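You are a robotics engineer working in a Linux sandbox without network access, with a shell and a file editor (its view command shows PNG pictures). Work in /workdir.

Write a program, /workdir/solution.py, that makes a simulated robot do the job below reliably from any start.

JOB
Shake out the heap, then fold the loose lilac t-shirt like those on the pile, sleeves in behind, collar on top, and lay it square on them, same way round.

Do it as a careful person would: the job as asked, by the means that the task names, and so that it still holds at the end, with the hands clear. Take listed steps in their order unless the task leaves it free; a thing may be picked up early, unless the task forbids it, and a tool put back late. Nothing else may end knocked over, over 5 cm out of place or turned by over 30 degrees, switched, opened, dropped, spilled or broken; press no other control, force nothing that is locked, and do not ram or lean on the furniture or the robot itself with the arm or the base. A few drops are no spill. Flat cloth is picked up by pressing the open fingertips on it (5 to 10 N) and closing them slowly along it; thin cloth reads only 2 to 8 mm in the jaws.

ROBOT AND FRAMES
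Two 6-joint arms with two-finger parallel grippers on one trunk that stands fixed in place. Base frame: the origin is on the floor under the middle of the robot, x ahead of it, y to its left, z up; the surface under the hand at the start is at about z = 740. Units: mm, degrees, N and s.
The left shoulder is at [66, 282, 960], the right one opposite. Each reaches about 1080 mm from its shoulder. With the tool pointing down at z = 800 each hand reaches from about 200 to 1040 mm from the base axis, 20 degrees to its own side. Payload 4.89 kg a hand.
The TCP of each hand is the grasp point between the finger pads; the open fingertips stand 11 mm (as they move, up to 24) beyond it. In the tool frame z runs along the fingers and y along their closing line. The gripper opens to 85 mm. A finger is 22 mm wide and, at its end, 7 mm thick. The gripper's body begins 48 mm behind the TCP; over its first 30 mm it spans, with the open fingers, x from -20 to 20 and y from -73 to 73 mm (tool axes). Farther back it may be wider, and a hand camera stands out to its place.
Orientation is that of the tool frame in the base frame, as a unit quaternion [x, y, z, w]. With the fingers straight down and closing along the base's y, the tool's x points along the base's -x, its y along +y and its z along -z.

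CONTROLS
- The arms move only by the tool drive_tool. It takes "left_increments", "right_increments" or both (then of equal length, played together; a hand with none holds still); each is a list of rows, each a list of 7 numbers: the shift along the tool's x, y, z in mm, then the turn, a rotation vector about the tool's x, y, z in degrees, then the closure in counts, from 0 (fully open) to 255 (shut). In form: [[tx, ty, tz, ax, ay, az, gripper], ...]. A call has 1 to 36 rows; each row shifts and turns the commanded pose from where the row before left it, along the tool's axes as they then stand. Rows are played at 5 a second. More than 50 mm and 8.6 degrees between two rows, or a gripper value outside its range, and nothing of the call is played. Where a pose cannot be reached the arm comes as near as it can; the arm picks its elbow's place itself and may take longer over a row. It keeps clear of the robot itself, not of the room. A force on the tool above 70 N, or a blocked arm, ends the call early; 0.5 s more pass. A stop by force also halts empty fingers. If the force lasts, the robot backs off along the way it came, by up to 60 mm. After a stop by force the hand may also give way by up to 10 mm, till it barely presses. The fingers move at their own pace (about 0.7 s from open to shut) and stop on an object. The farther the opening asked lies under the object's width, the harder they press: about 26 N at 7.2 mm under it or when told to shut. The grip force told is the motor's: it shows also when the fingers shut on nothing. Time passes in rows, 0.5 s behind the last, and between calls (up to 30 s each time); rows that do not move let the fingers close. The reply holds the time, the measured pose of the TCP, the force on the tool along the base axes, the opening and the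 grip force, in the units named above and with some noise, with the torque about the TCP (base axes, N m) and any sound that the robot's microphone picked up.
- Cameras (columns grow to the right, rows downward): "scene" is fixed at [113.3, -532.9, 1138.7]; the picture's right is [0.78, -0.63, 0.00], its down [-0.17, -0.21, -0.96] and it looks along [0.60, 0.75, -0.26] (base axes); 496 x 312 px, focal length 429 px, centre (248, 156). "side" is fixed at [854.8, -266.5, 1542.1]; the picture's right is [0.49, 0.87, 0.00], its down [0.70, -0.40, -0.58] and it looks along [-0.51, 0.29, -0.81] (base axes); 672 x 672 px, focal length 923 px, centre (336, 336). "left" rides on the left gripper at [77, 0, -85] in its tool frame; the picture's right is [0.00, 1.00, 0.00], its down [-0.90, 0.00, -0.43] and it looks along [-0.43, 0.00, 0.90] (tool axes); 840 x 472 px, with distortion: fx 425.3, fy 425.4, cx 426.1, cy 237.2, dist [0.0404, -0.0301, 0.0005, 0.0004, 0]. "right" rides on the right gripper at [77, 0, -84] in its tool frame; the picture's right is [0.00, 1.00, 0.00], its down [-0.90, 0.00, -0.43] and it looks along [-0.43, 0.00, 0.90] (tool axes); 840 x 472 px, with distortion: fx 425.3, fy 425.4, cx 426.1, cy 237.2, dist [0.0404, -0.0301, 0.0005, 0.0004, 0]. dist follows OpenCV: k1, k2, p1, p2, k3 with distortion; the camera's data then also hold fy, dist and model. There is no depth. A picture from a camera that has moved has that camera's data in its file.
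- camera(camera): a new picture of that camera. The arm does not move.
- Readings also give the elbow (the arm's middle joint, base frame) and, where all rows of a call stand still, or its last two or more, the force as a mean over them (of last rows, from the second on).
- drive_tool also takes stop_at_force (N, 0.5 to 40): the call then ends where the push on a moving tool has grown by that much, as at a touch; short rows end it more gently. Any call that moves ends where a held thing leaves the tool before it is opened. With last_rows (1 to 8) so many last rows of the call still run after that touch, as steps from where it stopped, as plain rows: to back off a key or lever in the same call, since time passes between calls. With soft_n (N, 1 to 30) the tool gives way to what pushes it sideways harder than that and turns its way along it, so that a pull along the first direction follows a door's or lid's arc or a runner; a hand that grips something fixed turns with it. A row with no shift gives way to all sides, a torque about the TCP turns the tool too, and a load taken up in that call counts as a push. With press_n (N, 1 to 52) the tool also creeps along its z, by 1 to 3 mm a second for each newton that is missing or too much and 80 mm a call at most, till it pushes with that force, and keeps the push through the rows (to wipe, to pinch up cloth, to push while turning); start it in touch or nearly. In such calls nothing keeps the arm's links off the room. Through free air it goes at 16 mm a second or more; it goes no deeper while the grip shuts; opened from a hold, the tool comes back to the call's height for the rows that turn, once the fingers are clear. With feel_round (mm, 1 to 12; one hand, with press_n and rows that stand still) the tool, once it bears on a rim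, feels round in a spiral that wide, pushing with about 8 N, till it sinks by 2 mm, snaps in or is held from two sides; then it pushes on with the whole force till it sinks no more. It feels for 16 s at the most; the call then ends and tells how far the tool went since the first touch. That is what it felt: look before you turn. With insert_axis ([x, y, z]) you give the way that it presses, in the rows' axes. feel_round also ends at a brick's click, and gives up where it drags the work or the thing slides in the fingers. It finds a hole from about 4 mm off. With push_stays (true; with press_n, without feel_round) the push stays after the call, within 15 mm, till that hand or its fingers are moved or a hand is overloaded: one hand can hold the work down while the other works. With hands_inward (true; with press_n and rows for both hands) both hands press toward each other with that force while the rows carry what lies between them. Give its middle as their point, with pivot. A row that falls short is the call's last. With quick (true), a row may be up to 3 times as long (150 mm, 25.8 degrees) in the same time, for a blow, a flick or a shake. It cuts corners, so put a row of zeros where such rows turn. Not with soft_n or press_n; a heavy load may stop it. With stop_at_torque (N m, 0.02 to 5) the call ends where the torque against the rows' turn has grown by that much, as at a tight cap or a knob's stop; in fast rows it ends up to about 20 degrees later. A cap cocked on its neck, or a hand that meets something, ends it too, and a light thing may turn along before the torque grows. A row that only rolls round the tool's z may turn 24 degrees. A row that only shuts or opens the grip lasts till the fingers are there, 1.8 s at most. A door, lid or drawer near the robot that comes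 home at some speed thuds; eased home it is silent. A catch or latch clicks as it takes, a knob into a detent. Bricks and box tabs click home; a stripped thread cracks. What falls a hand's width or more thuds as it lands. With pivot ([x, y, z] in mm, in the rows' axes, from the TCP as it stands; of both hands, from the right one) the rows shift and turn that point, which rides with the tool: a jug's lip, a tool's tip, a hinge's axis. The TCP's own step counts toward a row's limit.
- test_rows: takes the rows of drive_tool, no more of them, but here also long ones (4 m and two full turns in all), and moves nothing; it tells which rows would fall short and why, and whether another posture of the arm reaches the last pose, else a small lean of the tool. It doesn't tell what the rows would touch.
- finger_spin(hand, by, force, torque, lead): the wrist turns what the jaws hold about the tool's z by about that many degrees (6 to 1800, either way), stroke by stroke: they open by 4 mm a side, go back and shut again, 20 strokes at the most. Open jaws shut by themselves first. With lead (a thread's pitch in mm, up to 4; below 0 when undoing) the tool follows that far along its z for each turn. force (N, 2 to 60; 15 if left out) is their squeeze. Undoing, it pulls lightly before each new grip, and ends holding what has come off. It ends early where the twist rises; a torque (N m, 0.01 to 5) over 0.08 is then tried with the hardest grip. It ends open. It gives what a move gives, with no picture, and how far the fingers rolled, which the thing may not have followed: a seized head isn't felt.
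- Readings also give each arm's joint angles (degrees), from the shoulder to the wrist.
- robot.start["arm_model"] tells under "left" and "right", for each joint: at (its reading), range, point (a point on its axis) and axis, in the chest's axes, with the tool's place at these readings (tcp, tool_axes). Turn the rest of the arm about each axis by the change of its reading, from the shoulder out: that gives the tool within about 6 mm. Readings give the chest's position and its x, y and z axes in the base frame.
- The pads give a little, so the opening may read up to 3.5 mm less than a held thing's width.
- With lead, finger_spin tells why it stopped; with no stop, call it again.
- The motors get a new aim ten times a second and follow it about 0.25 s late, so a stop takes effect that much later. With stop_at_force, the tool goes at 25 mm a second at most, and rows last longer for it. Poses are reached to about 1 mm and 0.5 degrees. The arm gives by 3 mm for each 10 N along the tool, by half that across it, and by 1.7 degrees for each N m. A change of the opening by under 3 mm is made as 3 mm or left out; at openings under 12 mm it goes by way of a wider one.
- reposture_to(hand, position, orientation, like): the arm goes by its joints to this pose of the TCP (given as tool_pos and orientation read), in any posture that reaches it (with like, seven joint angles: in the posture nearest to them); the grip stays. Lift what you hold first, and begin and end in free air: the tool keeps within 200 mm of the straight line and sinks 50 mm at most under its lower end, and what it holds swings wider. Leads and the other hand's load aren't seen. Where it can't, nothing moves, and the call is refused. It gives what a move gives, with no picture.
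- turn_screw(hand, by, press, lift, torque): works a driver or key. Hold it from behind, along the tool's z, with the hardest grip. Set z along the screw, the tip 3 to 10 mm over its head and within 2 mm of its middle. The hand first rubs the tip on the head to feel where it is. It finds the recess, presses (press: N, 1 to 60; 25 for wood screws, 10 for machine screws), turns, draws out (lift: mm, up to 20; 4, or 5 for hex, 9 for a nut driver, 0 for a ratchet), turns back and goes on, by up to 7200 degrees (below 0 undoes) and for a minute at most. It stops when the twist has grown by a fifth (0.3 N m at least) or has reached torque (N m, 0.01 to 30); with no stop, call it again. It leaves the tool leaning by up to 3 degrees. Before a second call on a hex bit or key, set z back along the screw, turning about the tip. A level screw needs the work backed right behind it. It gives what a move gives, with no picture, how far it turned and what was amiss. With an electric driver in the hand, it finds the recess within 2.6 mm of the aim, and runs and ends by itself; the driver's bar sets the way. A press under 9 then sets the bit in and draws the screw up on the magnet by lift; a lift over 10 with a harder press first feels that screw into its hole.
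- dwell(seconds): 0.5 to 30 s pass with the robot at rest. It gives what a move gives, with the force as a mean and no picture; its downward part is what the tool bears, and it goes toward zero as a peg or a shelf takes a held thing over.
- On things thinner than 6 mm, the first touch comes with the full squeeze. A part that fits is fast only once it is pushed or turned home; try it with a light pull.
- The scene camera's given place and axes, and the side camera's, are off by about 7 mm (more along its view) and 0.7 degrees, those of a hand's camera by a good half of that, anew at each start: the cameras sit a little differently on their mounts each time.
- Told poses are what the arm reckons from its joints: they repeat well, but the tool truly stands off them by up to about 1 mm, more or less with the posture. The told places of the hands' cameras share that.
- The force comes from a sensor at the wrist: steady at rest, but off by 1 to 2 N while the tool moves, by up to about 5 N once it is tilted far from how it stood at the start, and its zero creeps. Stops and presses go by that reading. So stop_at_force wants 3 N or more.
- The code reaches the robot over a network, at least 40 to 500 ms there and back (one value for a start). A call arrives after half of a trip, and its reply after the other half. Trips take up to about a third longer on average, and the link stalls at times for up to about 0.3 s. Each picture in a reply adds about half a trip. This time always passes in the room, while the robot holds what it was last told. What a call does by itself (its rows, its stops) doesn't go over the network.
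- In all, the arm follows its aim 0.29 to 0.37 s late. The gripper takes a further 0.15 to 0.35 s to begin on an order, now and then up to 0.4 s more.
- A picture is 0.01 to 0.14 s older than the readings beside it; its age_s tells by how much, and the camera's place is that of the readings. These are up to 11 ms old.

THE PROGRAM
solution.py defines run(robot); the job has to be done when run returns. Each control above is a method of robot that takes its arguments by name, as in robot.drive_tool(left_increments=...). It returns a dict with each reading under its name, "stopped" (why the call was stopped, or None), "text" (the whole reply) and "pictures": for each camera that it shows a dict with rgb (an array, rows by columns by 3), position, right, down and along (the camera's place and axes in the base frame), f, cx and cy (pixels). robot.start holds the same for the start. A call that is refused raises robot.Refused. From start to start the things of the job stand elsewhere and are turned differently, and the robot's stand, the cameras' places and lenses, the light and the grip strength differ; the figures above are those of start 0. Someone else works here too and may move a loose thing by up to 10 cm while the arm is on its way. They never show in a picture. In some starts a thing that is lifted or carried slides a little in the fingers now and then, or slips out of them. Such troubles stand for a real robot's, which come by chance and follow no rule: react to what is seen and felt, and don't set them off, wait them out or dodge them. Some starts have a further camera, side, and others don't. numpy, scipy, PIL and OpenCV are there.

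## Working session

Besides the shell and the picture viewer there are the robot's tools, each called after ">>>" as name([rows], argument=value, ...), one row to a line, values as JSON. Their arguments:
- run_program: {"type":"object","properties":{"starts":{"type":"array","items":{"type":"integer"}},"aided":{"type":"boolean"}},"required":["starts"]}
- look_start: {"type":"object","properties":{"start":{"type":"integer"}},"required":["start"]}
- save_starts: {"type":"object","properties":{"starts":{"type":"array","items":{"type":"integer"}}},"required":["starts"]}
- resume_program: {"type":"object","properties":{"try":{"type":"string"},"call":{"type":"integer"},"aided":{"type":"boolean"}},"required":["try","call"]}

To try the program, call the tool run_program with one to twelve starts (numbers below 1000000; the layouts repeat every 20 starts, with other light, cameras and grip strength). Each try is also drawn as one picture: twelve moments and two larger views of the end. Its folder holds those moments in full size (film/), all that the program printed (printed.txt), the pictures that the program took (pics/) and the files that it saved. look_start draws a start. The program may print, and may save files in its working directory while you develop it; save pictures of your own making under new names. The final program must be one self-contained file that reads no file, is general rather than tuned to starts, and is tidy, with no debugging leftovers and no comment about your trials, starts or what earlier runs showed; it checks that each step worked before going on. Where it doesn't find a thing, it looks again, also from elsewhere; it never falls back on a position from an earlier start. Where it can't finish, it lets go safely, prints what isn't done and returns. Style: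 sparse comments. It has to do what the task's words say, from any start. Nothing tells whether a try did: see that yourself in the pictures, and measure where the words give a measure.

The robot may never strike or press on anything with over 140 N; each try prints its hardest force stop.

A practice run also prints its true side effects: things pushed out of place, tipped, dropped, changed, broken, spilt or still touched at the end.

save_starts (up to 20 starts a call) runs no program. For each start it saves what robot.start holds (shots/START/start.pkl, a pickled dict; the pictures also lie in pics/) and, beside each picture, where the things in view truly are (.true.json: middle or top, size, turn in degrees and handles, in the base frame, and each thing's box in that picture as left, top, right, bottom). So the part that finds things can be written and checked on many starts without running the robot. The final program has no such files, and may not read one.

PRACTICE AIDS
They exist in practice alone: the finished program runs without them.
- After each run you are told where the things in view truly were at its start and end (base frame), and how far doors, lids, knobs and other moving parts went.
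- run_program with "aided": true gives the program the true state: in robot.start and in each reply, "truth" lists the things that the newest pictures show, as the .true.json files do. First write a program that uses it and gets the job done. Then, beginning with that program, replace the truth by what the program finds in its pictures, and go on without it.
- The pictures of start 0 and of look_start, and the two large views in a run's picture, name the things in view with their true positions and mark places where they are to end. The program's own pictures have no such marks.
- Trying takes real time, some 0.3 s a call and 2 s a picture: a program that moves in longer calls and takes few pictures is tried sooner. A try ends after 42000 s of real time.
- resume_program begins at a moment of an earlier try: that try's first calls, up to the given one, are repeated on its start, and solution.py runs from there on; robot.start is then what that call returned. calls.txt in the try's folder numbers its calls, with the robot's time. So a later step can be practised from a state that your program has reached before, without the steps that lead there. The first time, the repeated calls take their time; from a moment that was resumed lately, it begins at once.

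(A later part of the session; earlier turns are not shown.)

View /workdir/dev/m.png

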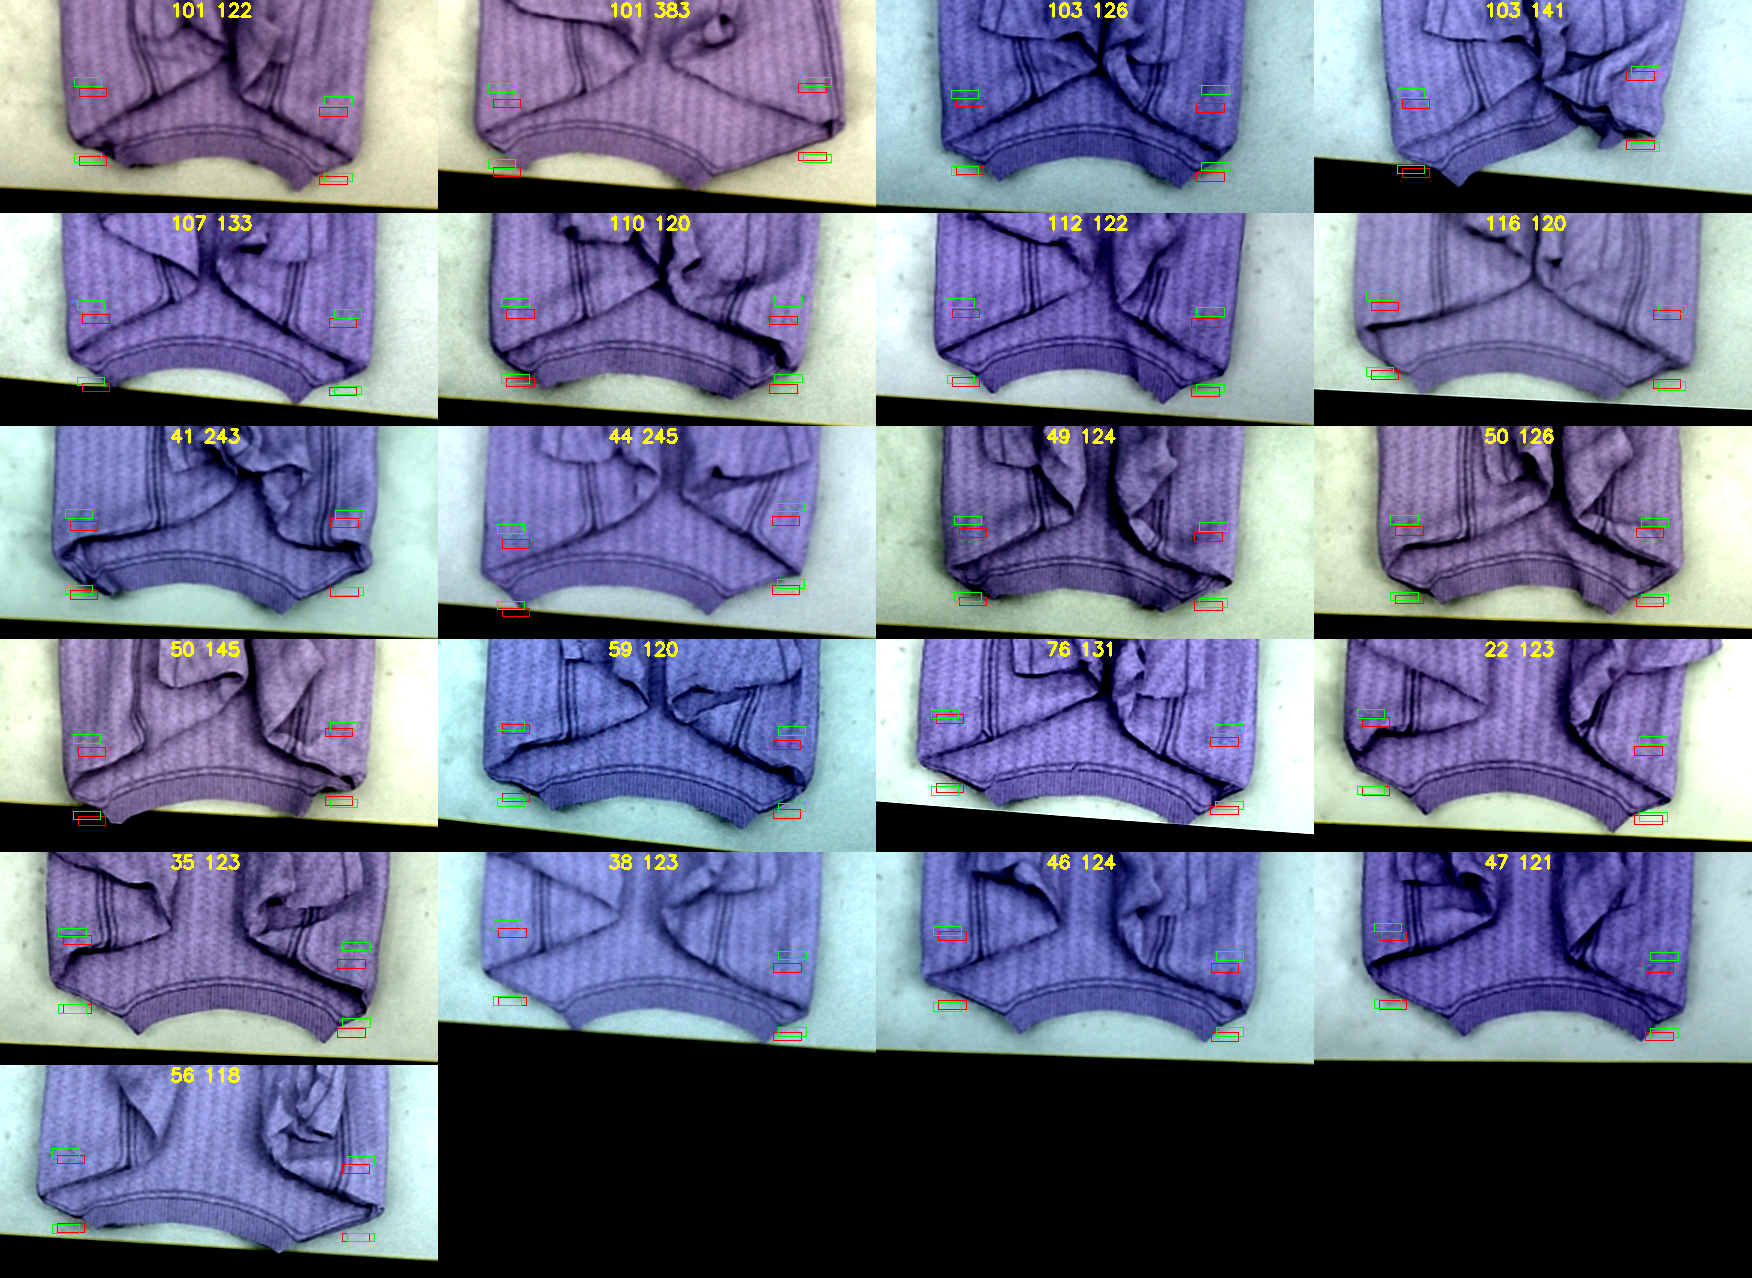

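```bash
cd /workdir/dev; wc -l a_motion.py b_vision.py c_job.py; cat a_motion.py
```

```text
  213 a_motion.py
  220 b_vision.py
  669 c_job.py
 1102 total
"""Shakes out a heaped t-shirt, folds it like those on the pile and lays it on them."""
import time
from collections import namedtuple

import cv2
import numpy as np
from scipy.spatial.transform import Rotation as Rot

HANDS = ("left", "right")
SIDE = {"left": 1, "right": -1}
TABLE = 740.0
DOWN = Rot.from_quat([0, 1, 0, 0])
FINGERTIP = np.array([0, 0, 24.0])
SHUT, AJAR, WIDE = 0.0, 46.0, 85.0
ROWS_PER_CALL = 16


class Setback(Exception):
    """A step did not work; the shirt has to be taken up afresh."""


def norm(v):
    return np.linalg.norm(v, axis=-1)


def unit(v):
    return np.asarray(v, float) / max(norm(v), 1e-9)


def heading(v):
    return np.degrees(np.arctan2(v[1], v[0]))


def toward(angle):
    return np.array([np.cos(np.radians(angle)), np.sin(np.radians(angle))])


def left_of(v):
    return np.array([-v[1], v[0]])


def wrap(angle, period=360):
    return (angle + period / 2) % period - period / 2


def at(xy, height):
    return np.array([xy[0], xy[1], TABLE + height])


class Frame:
    """Flat coordinates (ahead, to the left) about an origin."""

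    def __init__(self, origin, angle):
        self.origin, self.angle = np.array(origin, float), angle
        self.axes = np.array([toward(angle), toward(angle + 90)])

    def local(self, points):
        return (np.asarray(points)[..., :2] - self.origin) @ self.axes.T

    def point(self, ahead, left=0.0):
        return self.origin + np.array([ahead, left]) @ self.axes

    def pair(self, ahead, width, height):
        """Places for both hands side by side."""
        return {h: at(self.point(ahead, SIDE[h] * width / 2), height) for h in HANDS}


def frame_between(left, right):
    return Frame((left[:2] + right[:2]) / 2, wrap(heading(left - right) - 90))


def arm_base(hand):
    return np.array([60.0, 420.0 * SIDE[hand]])


def arm_plane(hand, p):
    """Heading of the arm's vertical plane, and the distance of p along it."""
    d = p[:2] - arm_base(hand)
    r = max(norm(d), 140)
    return heading(d) + SIDE[hand] * np.degrees(np.arcsin(127 / r)), np.sqrt(r * r - 127 ** 2)


TILTS = np.arange(-40.0, 96.0, 0.5)


def best_tilt(hand, p, wanted=0.0):
    """The lean of the tool in the arm's plane, nearest to the wanted one, that leaves the arm some reach to spare.

    Returns the lean and what is then left of the reach (below 0: out of reach)."""
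    s, c = np.sin(np.radians(TILTS)), np.cos(np.radians(TILTS))
    out, up = arm_plane(hand, p)[1] - 266 * s, p[2] - 960 + 266 * c
    outer = 814 - np.hypot(out - 100 * c, up - 100 * s)
    inner = out - np.interp(up, [200, 400], [252, 130])
    cost = np.abs(TILTS - wanted) + 0.05 * np.maximum(40 - outer, 0) ** 2 + 0.2 * np.maximum(16 - inner, 0) ** 2
    cost += 4 * np.maximum(TILTS - np.interp(p[2] - TABLE, [0, 60, 300], [31, 55, 95]), 0)
    i = np.argmin(cost)
    return TILTS[i], min(outer[i], inner[i] + 10)


def posture(hand, p, yaw, lean):
    """Heading of the arm's plane, lean of the tool in it, and the yaw as far as the wrist allows it."""
    plane = arm_plane(hand, p)[0]
    return np.array([plane, best_tilt(hand, p, lean)[0], plane + np.clip(wrap(yaw - plane), -160, 160)])


def orientation(plane, lean, yaw):
    return Rot.from_rotvec(lean * np.append(toward(plane - 90), 0), degrees=True) * Rot.from_euler("z", yaw, degrees=True) * DOWN


def posture_of(hand, p, rot):
    plane, fingers = arm_plane(hand, p)[0], rot.apply([0, 0, 1])
    lean = np.degrees(np.arctan2(fingers[:2] @ toward(plane), -fingers[2]))
    upright = orientation(plane, lean, 0).inv() * rot
    return np.array([plane, lean, plane + wrap(-heading(upright.apply([1, 0, 0])) - plane)])


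def within_reach(hand, p):
    """p, drawn toward the arm's base if it lies too far out."""
    p = np.array(p, float)
    while best_tilt(hand, p)[1] < 3 and arm_plane(hand, p)[1] > 500:
        p[:2] -= 4 * unit(p[:2] - arm_base(hand))
    return p


def arms_apart(left, right):
    """How far the two arms pass each other, seen from above, with the hands at these points."""
    t = np.linspace(0.3, 1, 15)[:, None]
    a, b = (arm_base(h) + t * (p[:2] - arm_base(h)) for h, p in zip(HANDS, (left, right)))
    return norm(a[:, None] - b).min()


def row_between(start, end):
    (p, r, _), (q, s, opening) = start, end
    turn = r.inv() * s
    shift = r.inv().apply(q - p) + FINGERTIP - turn.apply(FINGERTIP)
    return [*map(float, shift), *map(float, turn.as_rotvec(degrees=True)), round(255 * (1 - opening / WIDE))]


class Arms:
    """Moves the fingertips of both hands through waypoints given in the base frame."""

    def __init__(self, robot):
        self.robot = robot
        self.now = robot.start
        self.opening = {h: WIDE for h in HANDS}
        self.lean = {h: 0.0 for h in HANDS}
        self.yaw = {h: heading(self.rot(h).apply([0, 1, 0])) - 90 for h in HANDS}

    def rot(self, hand):
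        return Rot.from_quat(self.now[hand + "_orientation"])

    def pos(self, hand):
        return self.now[hand + "_tool_pos"] + self.rot(hand).apply(FINGERTIP)

    def force(self, hand):
        return np.array(self.now[hand + "_contact_force"], float)

    def holds(self, hand, least=0.7):
        return self.opening[hand] == SHUT and self.now[hand + "_finger_gap"] > least

    def drive(self, rows, **options):
        """Plays the rows; returns why they were cut short, if they were."""
        for h, r in rows.items():
            self.opening[h] = WIDE * (1 - r[-1][6] / 255)
        try:
            self.now = self.robot.drive_tool(**{h + "_increments": r for h, r in rows.items()}, **options)
        except self.robot.Refused as refusal:
            self.now = self.robot.dwell(seconds=0.5)
            return str(refusal)
        return self.now["stopped"]

    def still(self, hands, openings, **options):
        rows = [[0, 0, 0, 0, 0, 0, round(255 * (1 - o / WIDE))] for o in openings]
        return self.drive({h: rows for h in hands}, **options)

    def go(self, *legs, step=90.0, close=8.0):
        """Each leg maps a hand to a position or to a dict with pos, yaw and opening.

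        A leg may give its own step (mm per row) or a least number of rows, or keep the tool's lean (stiff).
        Returns the legs that were left undone; one that ended closer than close counts as done."""
        hands = [h for h in HANDS if any(h in leg for leg in legs)]
        poses = {h: [(self.pos(h), self.rot(h), self.opening[h])] for h in hands}
        leg_of_row = []
        for k, leg in enumerate(legs):
            ends = {}
            for h in hands:
                p, rot, opening = poses[h][-1]
                want = leg.get(h, p) if isinstance(leg.get(h), dict) else {"pos": leg.get(h, p)}
                self.yaw[h] = want.get("yaw", self.yaw[h])
                q, start = within_reach(h, want["pos"]) if h in leg else p, posture_of(h, p, rot)
                end = posture(h, q, self.yaw[h], self.lean[h]) if h in leg else start
                if leg.get("stiff"):
                    end = np.array([start[0], max(start[1], best_tilt(h, q)[0]), start[2]])
                ends[h] = p, q, start, end, want.get("opening", opening)
            n = int(np.ceil(max(max(leg.get("rows", 1), norm(q - p) / leg.get("step", step), norm((end - start)[1:]) / 18)
                                for p, q, start, end, _ in ends.values()) - 1e-3))
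            for h, (p, q, start, end, opening) in ends.items():
                poses[h] += [(p + t * (q - p), orientation(*(start + t * (end - start))), opening)
                             for t in np.arange(1, n + 1) / n]
            leg_of_row += [k] * n
        rows = {h: [row_between(a, b) for a, b in zip(poses[h], poses[h][1:])] for h in hands}
        for i in range(0, len(leg_of_row), ROWS_PER_CALL):
            part = {h: rows[h][i:i + ROWS_PER_CALL] for h in hands}
            quick = any(norm(r[:3]) > 49.9 or norm(r[3:6]) > 8.5 for h in hands for r in part[h])
            stopped = self.drive(part, quick=quick)
            if stopped or any(norm(poses[h][i + len(part[h])][0] - self.pos(h)) > 15 for h in hands):
                off = sum(norm([pose[0] - self.pos(h) for pose in poses[h][i:i + ROWS_PER_CALL]]) for h in hands)
                k = leg_of_row[min(i + off.argmin(), len(leg_of_row) - 1)]
                last = np.searchsorted(leg_of_row, k, side="right")
                return legs[k + all(norm(poses[h][last][0] - self.pos(h)) < close for h in hands):]
        return ()
```

```bash
cd /workdir/dev; sed -n 1,420p c_job.py
```

```text
SHIRT_LENGTH, HEM_WIDTH = 680.0, 476.0
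PILE_HEIGHT = 40.0
HEM_LEAN, CROSSING_LEAN, PILE_LEAN = 34.0, 48.0, 22.0
TIME_LIMIT = 40000.0


class LookAgain(Exception):
    """The shirt is still in order, but no longer lies where it was seen."""


class OutOfTime(Exception):
    pass


class Job:
    def __init__(self, robot):
        self.robot, self.arms = robot, Arms(robot)
        self.began = time.monotonic()
        self.white = {}
        self.table = self.pile = self.view = self.shirt = self.low_cloth = None
        self.laid = self.crossing = None
        self.middle, self.half_body, self.may_shift, self.touched = -80.0, HEM_WIDTH / 2, 30, True

    def note(self, *words):
        pass

    def has_time_for(self, robot_seconds):
        spent = time.monotonic() - self.began
        return spent * (1 + robot_seconds / max(self.arms.now["clock"], 30)) < TIME_LIMIT

    def doubt(self, why):
        """Starts afresh over a flaw, if there is time for that."""
        if self.has_time_for(330):
            raise Setback(why)

    # Looking

    def look(self, hand, height=4):
        view = View(self.robot.camera(camera=hand)["pictures"][hand], height, self.white.get(hand))
        self.white[hand] = view.white
        return view

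    def free_table(self):
        return (GRID[..., 0] > self.table.near - 25) & ~footprint(self.pile, 16)

    def loose_cloth(self, view):
        found = patches(view.lilac & self.free_table())
        if not found:
            raise Setback("the shirt is not in view")
        return found[0]

    def rising(self):
        """Legs that lift the empty hands straight off the cloth, opening them wide, and uncross the arms."""
        arms = self.arms
        low = {h: arms.pos(h) for h in HANDS if arms.pos(h)[2] < TABLE + 130}
        first = {h: p + [0, 0, 35] for h, p in low.items()}
        if self.crossing in low:
            low[self.crossing][1] = SIDE[self.crossing] * max(SIDE[self.crossing] * low[self.crossing][1], -100)
        then = {h: dict(pos=at(p, 170), opening=WIDE) for h, p in low.items()}
        arms.lean, self.crossing = {h: 0.0 for h in HANDS}, None
        return [{**first, "stiff": True}, {**then, "stiff": True, "rows": 4}] if low else []

    def overlook(self, x, left_y, right_y, height=580):
        poses = {h: dict(pos=at((x, y), height), yaw=0, opening=WIDE) for h, y in zip(HANDS, (left_y, right_y))}
        self.move(*self.rising(), poses, step=110)

    def find_places(self):
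        for x, left_y, right_y, height in ((350, 380, -150, 580), (450, 520, -250, 560), (350, 250, -300, 640)):
            self.overlook(x, left_y, right_y, height)
            self.pile = self.pile or find_pile(self.look("left", 30))
            self.table = self.table or find_table(self.look("right", 0))
            if self.pile and self.table:
                return True
        return False

    def survey(self, height=4):
        """Looks down on the pile with the left camera and on the shirt with the right one."""
        if not self.has_time_for(60):
            raise OutOfTime()
        for self.middle in (self.middle, -480.0, 120.0):
            self.overlook(self.table.near + 100, max(self.pile.frame.point(180)[1], self.middle + 400), self.middle)
            aside = self.look("left", 30)
            pile = find_pile(aside)
            if pile and abs(pile.width - self.pile.width) < 15 and abs(pile.length - self.pile.length) < 20:
                if norm(pile.frame.origin - self.pile.frame.origin) < 160:
                    self.pile = pile
            self.view = self.look("right", height)
            if patches(self.view.lilac & self.free_table()):
                break
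        self.table = self.table._replace(far=max(self.table.far, (find_table(self.view) or self.table).far))
        self.shirt, self.touched = self.loose_cloth(self.view), False
        aside = View(aside.pic, height, aside.white)
        self.low_cloth = self.shirt & (aside.lilac | ~aside.seen)
        self.note("survey")

    def pile_edge(self):
        return GRID[footprint(self.pile, 0)][:, 1].min()

    def ground(self, place):
        ahead, left = self.pile.frame.local(place)
        return PILE_HEIGHT * (-25 < ahead < self.pile.length + 25 and abs(left) < self.pile.width / 2 + 25)

    # Handling

    def move(self, *legs, step=90.0):
        held = [h for h in HANDS if self.arms.holds(h)]
        for close in (8, 45, 45, 45):
            legs = self.arms.go(*legs, step=step, close=close)
            if not all(self.arms.holds(h) for h in held):
                raise Setback("the shirt slipped out of the fingers")
            if not legs:
                return
            step = min(step, 48.0)
        raise Setback("an arm could not make its move")

    def must_lean(self, hand, place):
        """Whether the hand can only pinch there with its fingers side by side, closing across the arm."""
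        return abs(best_tilt(hand, at(place, self.ground(place)), self.arms.lean[hand])[0]) > 12 or place[0] > self.table.far - 105

    def hover(self, spots, opening, thickness):
        """Brings the open hands over their spots; a hand that leans across goes in low, under the other arm."""
        first, then = {}, {}
        for h, (place, yaw) in spots.items():
            if self.must_lean(h, place):
                yaw = arm_plane(h, place)[0]
            elif abs(place[1] - self.table.right) < 45:
                yaw = -90 * SIDE[h]
            first[h] = dict(pos=at(place, self.ground(place) + thickness + 125), yaw=yaw, opening=opening)
            if h == self.crossing:
                then[h] = at(place, 60)
                first[h]["pos"] = at(place + [0, 300 * SIDE[h]], 110)
        self.move(first, *[then] * bool(then), step=110)

    def press_and_close(self, places, opening, thickness, force):
        arms = self.arms
        free = {h: arms.force(h)[2] for h in places}
        touch = {h: self.ground(p) + thickness + 11 * norm(arms.rot(h).apply([0, 0, 1])[:2])
                 - np.interp(opening, [40, 52, 64, 85], [1, 3, 6, 13]) for h, p in places.items()}
        self.move(*[{h: at(p, touch[h] + above) for h, p in places.items()} for above in (45, 12, 0)], step=48)
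        for rows in (4, 6, 9, 9):
            arms.still(places, [opening] * rows, press_n=force)
            self.note("pressed", free)
            if all(arms.force(h)[2] - free[h] > force / 2 for h in places):
                break
        arms.still(places, [14], press_n=force)
        self.note("closing")
        stopped = arms.still(places, [SHUT], press_n=force)
        if stopped or any(arms.now[h + "_finger_gap"] > 22 for h in places):
            arms.still(places, [SHUT] * 2)
        self.note("pinched")

    def pinch(self, spots, opening=AJAR, thickness=4, force=6, check=True, least=0.7):
        """Spots map a hand to a place and a yaw; the fingers close square to that yaw.

        A hand that holds less than least tries again farther in. Returns how far the cloth lay off the spots."""
        self.touched, shifts = True, {}
        places = {h: np.maximum(place, [self.table.near + 20, -np.inf]) for h, (place, _) in spots.items()}
        self.hover({h: (places[h], spots[h][1]) for h in spots}, opening, thickness)
        for h in spots:
            if check and h != self.crossing:
                shifts[h] = shift_between(self.look(h, self.ground(places[h]) + thickness), self.view.lilac, places[h])
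                self.note("shift", h, shifts[h])
        if any(norm(shift) > self.may_shift for shift in shifts.values()):
            self.may_shift = np.inf
            raise LookAgain()
        self.may_shift, shift = 30, sum(shifts.values(), np.zeros(2)) / max(len(shifts), 1)
        places = {h: place + shifts.get(h, shift) for h, place in places.items()}
        for enough in (least, 0.7, 0.7):
            self.press_and_close(places, opening, thickness, force)
            places = {h: p + 14 * into_cloth(self.view.lilac, p) for h, p in places.items() if not self.arms.holds(h, enough)}
            if not places:
                return shift
            self.let_go(places, opening)
            self.move({h: self.arms.pos(h) + [0, 0, 50] for h in places})
        raise Setback("the fingers caught no cloth")

    def lift(self, *legs):
        """Lifts what both hands have just pinched; if it slips while still low, it is put back for another try."""
        start = {h: self.arms.pos(h) + [0, 0, 14] for h in HANDS}
        try:
            self.move(*legs, step=49)
        except Setback:
            if max(self.arms.pos(h)[2] for h in HANDS) > TABLE + 170:
                raise
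            self.move({h: p for h, p in start.items() if self.arms.holds(h)}, step=48)
            self.let_go()
            raise LookAgain() from None

    def let_go(self, hands=HANDS, opening=AJAR, sweep=None):
        """Opens the hands; sweep gives the ways along which they then brush the pinched cloth flat."""
        self.arms.still(hands, [opening])
        if sweep:
            self.move({**{h: self.arms.pos(h) + np.append(way, 0) for h, way in sweep.items()}, "stiff": True}, step=20)

    def tip_spot(self, hand, tip, inward, yaw=None, inset=20):
        """A pinch across a tip of the cloth, with the hand turned as little as may be from yaw."""
        yaw = arm_plane(hand, tip)[0] if yaw is None else yaw
        return tip + inset * inward, yaw + wrap(heading(inward) - yaw, 180)

    def tauten(self, frame, height, width, most=790, limit=1.8):
        """Draws the hands apart until the cloth pulls back; returns a width at which it is just taut."""
        def pull():
            return (self.arms.force("right") - self.arms.force("left"))[:2] @ frame.axes[1] / 2

        slack = pull()
        while width < most and pull() - slack < limit:
            width = min(most, width + 32)
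            self.move({**frame.pair(0, width, height), "stiff": True}, {"rows": 2})
            self.note("taut", width, pull() - slack)
        return width - max(26, 7 * (pull() - slack))

    def shake(self, depth, times, top):
        low = {h: p - [0, 0, depth] for h, p in top.items()}
        self.move({**top, "stiff": True}, *[{**low, "stiff": True}, {}, {**top, "stiff": True}, {}] * times, step=145)

    # Shaking out

    def loose_end(self):
        """The tip that stands out farthest from the heap within the right hand's reach, and the way into the cloth."""
        points = GRID[(patches(self.low_cloth) or [self.shirt])[0]]
        handy = points[(points[:, 0] > self.table.near + 20) & (points[:, 0] < self.table.far - 60)
                       & (np.abs(norm(points - arm_base("right")) - 640) < 340)]
        if not len(handy):
            handy = points
        tip = handy[np.argmax(norm(handy - points.mean(0)))]
        self.note("tip", tip)
        return tip, into_cloth(self.shirt, tip)

    def shake_and_trail(self):
        """Shakes the shirt from the right hand and trails it on the table; returns its free tip and its length."""
        x = self.table.near + 280
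        start = self.arms.pos("right")
        height = max(start[2] - TABLE, 450)
        self.move({"right": start + [0, 0, 120], "left": dict(pos=at((x - 150, 520), height), yaw=0, opening=WIDE)},
                  {"right": dict(pos=at((x - 20, -60), height), yaw=30)}, {"right": at((x - 20, -60), 950)})
        self.shake(140, 3, {"right": self.arms.pos("right")})
        end = at((x, -540), 310)
        self.move({"right": at((x, -10), 850)}, {"rows": 2}, {"right": end, "left": at((x - 130, -40), 440)}, step=68)
        self.view = self.look("left")
        cloth = self.loose_cloth(self.view)
        points = GRID[cloth]
        if (points[:, 1] > end[1] + 40).any():
            points = points[points[:, 1] > end[1] + 40]
        reach = norm(points - end[:2])
        tip = points[reach > reach.max() - 6].mean(0)
        self.note("trail", tip, reach.max() + 290)
        return tip, into_cloth(cloth, tip), reach.max() + 290

    def shake_out(self, end=None):
        """Shakes the shirt by one end, takes its lowest tip in the other hand and lays it out between the two."""
        if not self.arms.holds("right"):
            self.pinch({"right": self.tip_spot("right", *(end or self.loose_end()), inset=24)}, 56, thickness=12, force=7, check=False)
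        for last in (False, False, True):
            tip, inward, length = self.shake_and_trail()
            if length > 690 or (last and length > 520):
                break
            self.move({"right": at((self.arms.pos("right")[0], -700), 130), "left": at((self.table.near + 130, 420), 450)})
            self.let_go(["right"])
            if last:
                self.middle = -400.0
                raise Setback("the shirt stays tangled")
            self.move({"right": self.arms.pos("right") + [0, 0, 80]})
            self.pinch({"right": self.tip_spot("right", tip, inward)}, 52, thickness=8, force=6, check=False)
        self.pinch({"left": self.tip_spot("left", tip, inward, -90)}, check=False)
        self.lay_near(self.hold_up(min(length - 58, 672)), 115)

    def hold_up(self, width, turn=90, height=770):
        """Lifts the shirt between both hands, draws it taut and shakes it; returns the taut width."""
        left, right = (self.arms.pos(h) for h in HANDS)
        start, span = frame_between(left, right), norm(left - right)
        goal = Frame((self.table.near + 300, -70), 0)
        legs = [{"left": left + [0, 0, 90], "right": right + [0, 0, 90], "stiff": True}]
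        for t in (0.3, 0.6, 1.0):
            frame = Frame(start.origin + t * (goal.origin - start.origin), (1 - t) * start.angle)
            pair = frame.pair(0, min(span + t * (width - span), width), 150 + (height - 150) * t)
            legs.append({h: dict(pos=p, yaw=frame.angle - turn * SIDE[h]) for h, p in pair.items()})
        self.move(*legs, {"rows": 3})
        width = self.tauten(goal, height, width)
        self.shake(110, 2, goal.pair(0, width, height))
        return width

    def lay_near(self, width, margin):
        """Lays the hanging shirt down beside the pile, drawing it toward the robot up to margin from the table's edge."""
        self.middle = min(-90.0, self.pile_edge() - 60 - width / 2)
        frame = Frame((np.clip(self.table.near + margin, 365, 490), self.middle), 0)
        far = 550
        while any(best_tilt(h, p)[1] < 8 for h, p in frame.pair(far, width, 590).items()):
            far -= 20
        self.move(frame.pair(far, width, 600), {"rows": 2}, step=62)
        self.move(frame.pair(far / 2, width, 310), frame.pair(0, width, 36), step=62)
        self.laid = [self.arms.pos(h)[:2] for h in HANDS]
        self.let_go()

    def lay_far(self, width):
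        """Draws the shirt by its hem over the table's near edge until it lies stretched out, the hem within reach."""
        frame = Frame((np.clip(330, self.table.near - 32, self.table.near - 22), min(-20, self.pile_edge() - 335)), 0)
        while any(best_tilt(h, p)[1] < 8 for h, p in frame.pair(SHIRT_LENGTH, width, 25).items()):
            frame = Frame(frame.point(-6, 3), 0)
        lean = max(best_tilt(h, p)[0] for h, p in frame.pair(SHIRT_LENGTH, width, 25).items())
        low = 18 + 0.6 * max(lean - 15, 0)
        self.note("hem hold", width, lean)
        self.move({**frame.pair(-28, width, SHIRT_LENGTH + 60), "rows": 7}, {"rows": 3}, frame.pair(-28, width, SHIRT_LENGTH - 60), step=58)
        self.move(*[frame.pair(SHIRT_LENGTH - short, width, height) for short, height in ((210, 130), (80, 45), (-8, low))], step=60)
        self.middle = frame.origin[1]
        self.let_go(opening=60)
        return frame

    def for_hands(self, a, b):
        """Two corners in the order of the hands that can take them, or None."""
        for pair in sorted([(a, b), (b, a)], key=lambda pair: -arms_apart(pair[0].tip, pair[1].tip)):
            reach = min(max(best_tilt(h, at(c.tip + inset * c.inward, 0))[1] for inset in (20, 40)) for h, c in zip(HANDS, pair))
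            if arms_apart(pair[0].tip, pair[1].tip) > 170 and reach > 3:
                return pair
        return None

    def corners(self):
        return [c for c in find_corners(self.shirt) if c.tip[0] < self.table.far - 25]

    def hem_corners(self):
        corners = [c for c in self.corners() if c.angle < 122]
        pairs = [(a, b) for a in corners for b in corners
                 if a is not b and a.angle + b.angle < 222 and hem_between(self.view, self.shirt, a.tip, b.tip)]
        self.note("corners", self.corners(), len(pairs))
        pair = min(pairs, key=lambda pair: abs(norm(pair[0].tip - pair[1].tip) - HEM_WIDTH), default=None)
        return pair and self.for_hands(*pair)

    def spread_corners(self):
        """The tip that hung lowest in the last hold, and the end of that hold that lies farther from it."""
        line = frame_between(*self.laid)
        lowest = max(self.corners(), key=lambda c: line.local(c.tip)[0] - c.angle / 2, default=None)
        if lowest is None or line.local(lowest.tip)[0] < 230:
            return None
        place = max(self.laid, key=lambda p: norm(p - lowest.tip))
        ends = [c for c in self.corners() if norm(c.tip - place) < 130]
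        return ends and self.for_hands(lowest, min(ends, key=lambda c: norm(c.tip - place) + c.angle))

    def lift_by(self, pair, hem=False):
        """Pinches two corners and holds the shirt up by them; returns the taut width."""
        frame, spots = frame_between(pair[0].tip, pair[1].tip), {}
        for h, c in zip(HANDS, pair):
            inset = next((d for d in (20, 30) if best_tilt(h, at(c.tip + d * c.inward, 0))[1] > 3), 40)
            spots[h] = self.tip_spot(h, c.tip, c.inward, frame.angle - 90 * SIDE[h], inset)
        # Fingers that close along the hem pull against the other hand's, unless both of them stand on the cloth.
        along = hem and any(self.must_lean(h, place) for h, (place, _) in spots.items())
        turn = 0 if along else 90
        if hem:
            spots = {h: (place - 18 * along * SIDE[h] * frame.axes[1], frame.angle - turn * SIDE[h]) for h, (place, _) in spots.items()}
        self.pinch(spots)
        self.laid = None
        span = norm(self.arms.pos("left") - self.arms.pos("right"))
        return self.hold_up(span - 15 if hem else max(span + 5, 400), turn)

    def open_further(self, turn):
        """One more hold and lay; returns the shirt's middle line once it lies open, face down, its collar toward the robot."""
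        hem = self.hem_corners()
        spread = self.laid and turn != 5 and self.spread_corners()
        if hem:
            width = self.lift_by(hem, True)
            if 370 < width < 505:
                frame = self.lay_far(width)
                self.survey()
                frame, length, edges = self.lying(frame)
                contrast, _ = neckline(self.view, frame)
                self.note("flat", frame.origin, frame.angle, length, contrast, edges[2][::10].round(), edges[1][::10].round())
                if contrast > 0.06:
                    # Shaken out from this sleeve, the same holds leave the other face up.
                    tip = frame.point(edges[0][edges[2][:60].argmax()], edges[2][:60].max())
                    self.shake_out((tip, into_cloth(self.shirt, tip)))
                elif length > 630 and (min(edges[2].max(), -edges[1].min()) > 248 or turn > 2):
                    return frame
            else:
                self.lay_near(width, 115)
        elif spread:
            self.lay_near(self.lift_by(spread), 35)
        else:
            self.shake_out()
        return None

    def open_out(self):
        if self.arms.holds("right"):
            self.shake_out()
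        for turn in range(10):
            frame = self.on_fresh_look(self.open_further, turn)
            if frame:
                return frame
        raise Setback("the shirt would not lie open")

    def on_fresh_look(self, step, argument, height=4):
        """Runs a step from a new survey, and again if the shirt was moved or slipped as it was taken up."""
        for _ in range(3):
            if self.touched:
                self.survey(height)
            try:
                return step(argument)
            except LookAgain:
                self.note("again")
                continue
        raise Setback("the shirt could not be taken up")

    # Folding

    def lying(self, frame, by_right_edge=False):
        """The middle line, from the collar, of the shirt that lies roughly along frame; its length and its side edges."""
        points = GRID[self.shirt]
        hem = np.percentile(frame.local(points)[:, 0], 99.5)
        frame = centre_line(points, frame, hem - 370, hem - 40, 0 if by_right_edge else 0.5)
        frame = Frame(frame.point(0, self.half_body * by_right_edge), frame.angle)
        local = frame.local(points)
        start, hem = np.percentile(local[np.abs(local[:, 1]) < 110, 0], [0.1, 99.5])
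        frame = Frame(frame.point(start), frame.angle)
        return frame, hem - start, extents(frame.local(points))

    def out_at(self, edges, side, ahead):
        return np.interp(ahead, edges[0], edges[2] if side == "left" else -edges[1])

    def half_widths(self):
        """Where the creases are to run at the shoulder and at the hem; they ease outward when the shirt is lifted."""
        return self.pile.width / 2 - np.array([14, 10])

    def arcs(self, frame, creases):
```

```bash
cd /workdir/dev; sed -n 420,670p c_job.py
```

```text
    def arcs(self, frame, creases):
        """Legs that take each hand over its crease (mm from the middle line) and as far beyond it."""
        ways = {}
        for h, crease in creases.items():
            ahead, left = frame.local(self.arms.pos(h))
            radius = max(abs(left) - crease - 18, 16)
            ways[h] = [at(frame.point(ahead, left - np.sign(left) * radius * (1 - np.cos(t))),
                          14 + (4 + 0.65 * radius) * np.sin(t)) for t in np.radians([30, 60, 90, 120, 150, 180])]
        return [{h: way[i] for h, way in ways.items()} for i in range(6)]

    def fold_side(self, frame, length, edges, side, creases):
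        """Folds one side onto the back: that side's hand takes the hem, the other leans across to the shoulder."""
        other, hem = HANDS[side == "left"], length - 24
        # Leaning, and not stretched too far, the hem hand keeps its elbow above the arm that passes under it.
        while (norm(frame.point(hem, SIDE[side] * 225) - arm_base(side)) > 955
               or best_tilt(side, at(frame.point(hem, SIDE[side] * 50), 20))[1] < 8):
            hem -= 8
        spots = {h: (frame.point(ahead, SIDE[side] * (self.out_at(edges, side, ahead) - 14)), frame.angle)
                 for h, ahead in ((side, hem), (other, 110))}
        self.arms.lean, self.crossing = {side: HEM_LEAN, other: CROSSING_LEAN}, other
        frame = Frame(frame.origin + self.pinch(spots, 42, force=5), frame.angle)
        self.move(*self.arcs(frame, {other: creases[0], side: creases[1]}), step=48)
        self.let_go(opening=34, sweep={side: -38 * SIDE[side] * frame.axes[1]})

    def fold_left(self, frame):
        frame, length, edges = self.lying(frame)
        self.half_body = np.median(self.out_at(edges, "right", np.linspace(length - 350, length - 60, 20)))
        self.fold_side(frame, length, edges, "left", self.half_widths() + [4, 16])
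        return frame

    def fold_right(self, frame):
        frame, length, edges = self.lying(frame, by_right_edge=True)
        wanted = self.half_widths()
        first = np.polyval(line_through(edges[0][12:-8], edges[2][12:-8]), [110, length - 24])
        self.note("half", frame.origin, frame.angle, first, edges[2][::10].round(), edges[1][::10].round())
        if np.abs(first - wanted).max() > 38:
            raise Setback("the first side did not fold over")
        self.fold_side(frame, length, edges, "right", wanted + 0.6 * (wanted - first) + [20, -4])
        return frame

    def turn_in(self, frame):
        """Lays a tip that stands out beyond the strip's edges onto the back."""
        frame, length, edges = self.lying(frame)
        along = np.arange(50, length - 20, 6)
        outs = {h: self.out_at(edges, h, along) for h in HANDS}
        beyond = {h: out - np.polyval(line_through(along, out), along) for h, out in outs.items()}
        side = max(HANDS, key=lambda h: beyond[h].max())
        i = beyond[side].argmax()
        self.note("strip", side, along[i], beyond[side][i], edges[2][::10].round(), edges[1][::10].round())
        if beyond[side][i] > 14:
            out, opening = outs[side][i], np.clip(beyond[side][i] + 10, 24, 46)
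            self.pinch({side: (frame.point(along[i], SIDE[side] * (out + 8 - opening / 2)), frame.angle)}, opening, force=5)
            self.move(*[{side: leg[side] + [0, 0, 14]} for leg in self.arcs(frame, {side: out - beyond[side][i] - 34})], step=48)
            self.let_go([side], 30)
        return frame

    def fold_across(self, frame):
        """Lifts the shoulders and lays them on the hem, so that the front comes on top."""
        frame, length, _ = self.lying(frame)
        frame = centre_line(GRID[self.shirt], frame, 60, length - 60)
        local = frame.local(GRID[self.shirt])
        ahead, low, high = extents(local)
        if np.abs(np.percentile((high - low)[8:-4], [10, 90]) - self.half_widths().sum() - 4).max() > 34:
            self.doubt("the strip is not as wide as the pile")
        hem = np.median(extents(local[np.abs(local[:, 1]) < 120][:, ::-1])[2])
        part, spots = (ahead > 55) & (ahead < 110), {}
        for h, out in zip(HANDS, (np.median(high[part]) - 25, np.median(low[part]) + 25)):
            seam = np.percentile(local[np.abs(local[:, 1] - out) < 10, 0], 0.5)
            spots[h] = frame.point(seam + 14, out), frame.angle - 90 * SIDE[h]
        frame = Frame(frame.origin + self.pinch(spots, 48, thickness=7), frame.angle)
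        held = {h: frame.local(self.arms.pos(h)) for h in HANDS}
        tab, centre = np.mean(list(held.values()), 0)
        size = self.pile.length + 22
        top = size - tab

        def hands(ahead, height, turn, aside=0.0, spread=8.0):
            """The hands with the shoulders turned over by so many degrees, both sides of the strip equally taut."""
            c, s = toward(turn)
            return {h: at(frame.point(ahead + (a - tab) * c, left + aside + SIDE[h] * spread), height - (a - tab) * s)
                    for h, (a, left) in held.items()}

        # The strip is first drawn nearer, so that its hem comes within reach.
        back = min(tab + 10, 300 - frame.origin[0])
        self.lift(hands(tab + 10, 70, 40, spread=0), hands(back, 200, 55))
        self.move(hands(back + 530 - hem + size, top - 15, 90), step=49)
        seen = {h: frame.local(GRID[self.loose_cloth(self.look(h, 6))]) for h in HANDS}
        drawn = np.mean([np.median(extents(local[np.abs(local[:, 1]) < 100][:, ::-1])[2]) for local in seen.values()])
        outs = [np.median(self.out_at(extents(local), h, drawn - np.arange(30, 150, 6))) for h, local in seen.items()]
        aside = np.clip((outs[0] - outs[1]) / 2 - centre, -35, 35)
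        end = drawn + 2 * size + 22 - hem - tab
        self.note("across", held, frame.origin, frame.angle, hem, back + 540, drawn, end, outs, aside)
        self.move(hands(end - top, top + 12, 90, aside / 2), hands(end - 60, 85, 110, aside), hands(end, 26, 180, aside), step=50)
        self.let_go(opening=40, sweep={h: 30 * frame.axes[0] for h in HANDS})
        return frame

    # Laying it on the pile

    def take_packet(self, frame):
        """Pinches through all layers at the fold; returns a frame on the fold and the packet's length."""
        points = GRID[self.shirt]
        fold = np.percentile(frame.local(points)[:, 0], 0.5)
        frame = centre_line(points, frame, fold + 40, fold + 260)
        local = frame.local(points)
        across, near, _ = extents(local[:, ::-1])
        fold, collar, edges = np.median(near[np.abs(across) < 120]), np.percentile(local[:, 0], 99.9), extents(local)
        contrast, _ = neckline(self.view, Frame(frame.point(collar), frame.angle + 180))
        self.note("packet", collar - fold, contrast, edges[2][::6].round(), edges[1][::6].round(), (near[::5] - fold).round())
        if abs(collar - fold - self.pile.length - 10) > 32 or contrast < 0.04:
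            self.doubt("the folded shirt is not like those on the pile")
        spots = {}
        for h in HANDS:
            left = SIDE[h] * (self.out_at(edges, h, fold + 50) - 44)
            spots[h] = frame.point(np.interp(left, across, near) + 18, left), frame.angle - 90 * SIDE[h]
        shift = self.pinch(spots, 60, thickness=10, force=7, least=4.2)
        return Frame(frame.point(fold) + shift, frame.angle), collar - fold

    def onto_pile(self, frame):
        frame, size = self.take_packet(frame)
        held = {h: frame.local(self.arms.pos(h)) for h in HANDS}
        self.lift(*[self.holding(held, frame, *leg) for leg in ((20, 60), (0.55 * size, 0.65 * size), (0.8 * size, size + 65))])
        self.lay_packet(held, size)

    def holding(self, held, frame, ahead, height):
        """The hands for the packet's fold at this place, given where on the packet they hold."""
        return {h: dict(pos=at(frame.point(ahead + a, left), height), yaw=frame.angle - 90 * SIDE[h]) for h, (a, left) in held.items()}

    def lay_packet(self, held, size):
        """Lands the collar beyond the pile's far edge and draws the packet toward the robot until it covers the pile."""
        hang = size - 14
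        high, wanted = PILE_HEIGHT + hang + 34, hang + 60

        def plan():
            """Where the fold is to lie, how far the hands can go beyond that, and the run-up for a swing that makes up the rest."""
            goal, reach = Frame(self.pile.frame.point((self.pile.length - size) / 2 + 10, -3), self.pile.frame.angle), wanted
            while best_tilt("right", self.holding(held, goal, reach, high)["right"]["pos"])[1] < 8:
                reach -= 4
            run_up = min(3 * (wanted - reach), 330) * (wanted - reach > 60)
            tilt = best_tilt("right", self.holding(held, goal, reach, high)["right"]["pos"])[0]
            self.arms.lean["right"] = max(tilt, PILE_LEAN)
            self.move({**self.holding(held, goal, reach - run_up, high), "step": 48}, {"rows": 2})
            return goal, reach, run_up

        goal, reach, run_up = plan()
        shift = shift_between(self.look("left", 30), footprint(self.pile, 0), self.pile.frame.point(10, self.pile.width / 2 - 10))
        self.note("hanging", held, size, wanted - reach, run_up, shift)
        if norm(shift) > 30 and not run_up:
            self.pile = self.pile._replace(frame=Frame(self.pile.frame.origin + shift, self.pile.frame.angle))
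            goal, reach, run_up = plan()
        if run_up:
            legs = [{**self.holding(held, goal, reach - share * run_up, high - drop), "step": 145}
                    for share, drop in ((0.6, 0), (0.2, 0), (0, 0), (0, 20), (0, 160))]
        else:
            legs = [self.holding(held, goal, reach - 8, high - 50)]
        self.move(*legs, self.holding(held, goal, min(reach - 20, 0.55 * hang), PILE_HEIGHT + 0.47 * hang), step=44)
        self.note("scene")
        self.arms.lean["right"] = PILE_LEAN
        self.move(self.holding(held, goal, 48, PILE_HEIGHT + 48), self.holding(held, goal, 0, PILE_HEIGHT + 16), step=36)
        self.note("landed")
        self.let_go(opening=60)
        self.move(self.holding(held, goal, 8, PILE_HEIGHT + 55), self.holding(held, goal, 90, PILE_HEIGHT + 140))

    def flaw_on_pile(self):
        """Looks at the pile from above; returns what is amiss with the shirt on it, if anything."""
        pile = self.pile
        middle = pile.frame.point(pile.length / 2)
        self.overlook(middle[0] - 135, middle[1], -200, 470)
        self.view = self.look("left", 48)
        found = patches(self.view.lilac)
        if not found:
            raise Setback("the pile is not in view")
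        self.shirt = max(found, key=lambda patch: (patch & footprint(pile, 0)).sum())
        local = pile.frame.local(GRID[self.shirt]) - [pile.length / 2, 0]
        beyond = np.abs(np.percentile(local, [0.1, 99.9], axis=0)) - [pile.length / 2, pile.width / 2]
        contrast, aside = neckline(self.view, Frame(pile.frame.point(pile.length + 10), pile.frame.angle + 180))
        chest = (np.abs(pile.frame.local(GRID) - [130, 0]) < 100).all(-1)
        self.note("inspect", beyond, contrast, aside, self.view.wrinkles(chest), pile.frame.origin, pile.frame.angle, pile.length, pile.width)
        self.note("scene")
        if (beyond > [31, 26]).any() or (beyond.sum(0) > [40, 31]).any():
            return "it sticks out over the pile"
        if contrast < 0.05 or abs(aside) > 34:
            return "its collar does not show in the middle"
        if self.view.wrinkles(chest) > 0.058:
            return "it is wrinkled"
        return None

    def take_off_pile(self):
        place = self.pile.frame.point(70, 0)
        self.pinch({"left": (place, self.pile.frame.angle - 90)}, 50, thickness=12, force=5, check=False)
        self.move({"left": self.arms.pos("left") + [0, 0, 480]}, step=60)

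    def attempt(self):
        frame = self.open_out()
        for step, height in ((self.fold_left, 4), (self.fold_right, 6), (self.turn_in, 8), (self.turn_in, 8),
                             (self.fold_across, 8), (self.onto_pile, 18)):
            frame = self.on_fresh_look(step, frame, height)
        flaw = self.flaw_on_pile()
        if flaw and self.has_time_for(330):
            self.note("setback", flaw)
            self.take_off_pile()
            raise Setback(flaw)
        return flaw

    def recover(self):
        """Lets go after a setback, unless the shirt hangs from the right hand; from the left it is laid out in a line."""
        arms, self.laid, self.touched = self.arms, None, True
        hanging = [h for h in HANDS if arms.holds(h) and arms.pos(h)[2] > TABLE + 170][-1:]
        self.let_go([h for h in HANDS if h not in hanging], 60)
        if hanging == ["left"]:
            x, y = self.table.near + 240, min(120, self.pile_edge() - 90)
            height = max(arms.pos("left")[2] - TABLE, 450)
            self.move({"left": arms.pos("left") + [0, 0, 60], "right": dict(pos=at((x - 120, -620), height), yaw=0, opening=WIDE)},
                      {"left": dict(pos=at((x, y), height), yaw=-30)}, {"left": at((x, y), 900)}, {"rows": 4},
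                      {"left": at((x - 80, y - 540), 50), "right": at((x - 120, -700), 450)}, step=70)
            self.let_go(["left"], 60)
            self.middle = y - 270

    def stand_clear(self):
        """Sets down whatever hangs from the hands, lets go and lifts them."""
        arms = self.arms
        lowered = {h: at(arms.pos(h), 120) for h in HANDS if arms.holds(h) and arms.pos(h)[2] > TABLE + 130}
        if lowered:
            arms.go(lowered, step=48)
        self.let_go(opening=WIDE)
        legs = self.rising()
        if legs:
            arms.go(*legs)


def run(robot):
    job, undone = Job(robot), "the pile or the table was not found"
    for tries in range(6):
        try:
            if not (job.table and job.pile or job.find_places()):
                break
            if tries:
                job.recover()
            undone = job.attempt()
            break
        except Setback as setback:
            undone = str(setback)
            job.note("setback", setback)
            print(f"Setback: {undone}.")
        except OutOfTime:
            undone = "time ran out"
            break
    if undone:
        job.stand_clear()
        print(f"Not done: the shirt does not lie neatly folded on the pile ({undone}).")
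    else:
        print("The shirt lies folded on the pile.")
```

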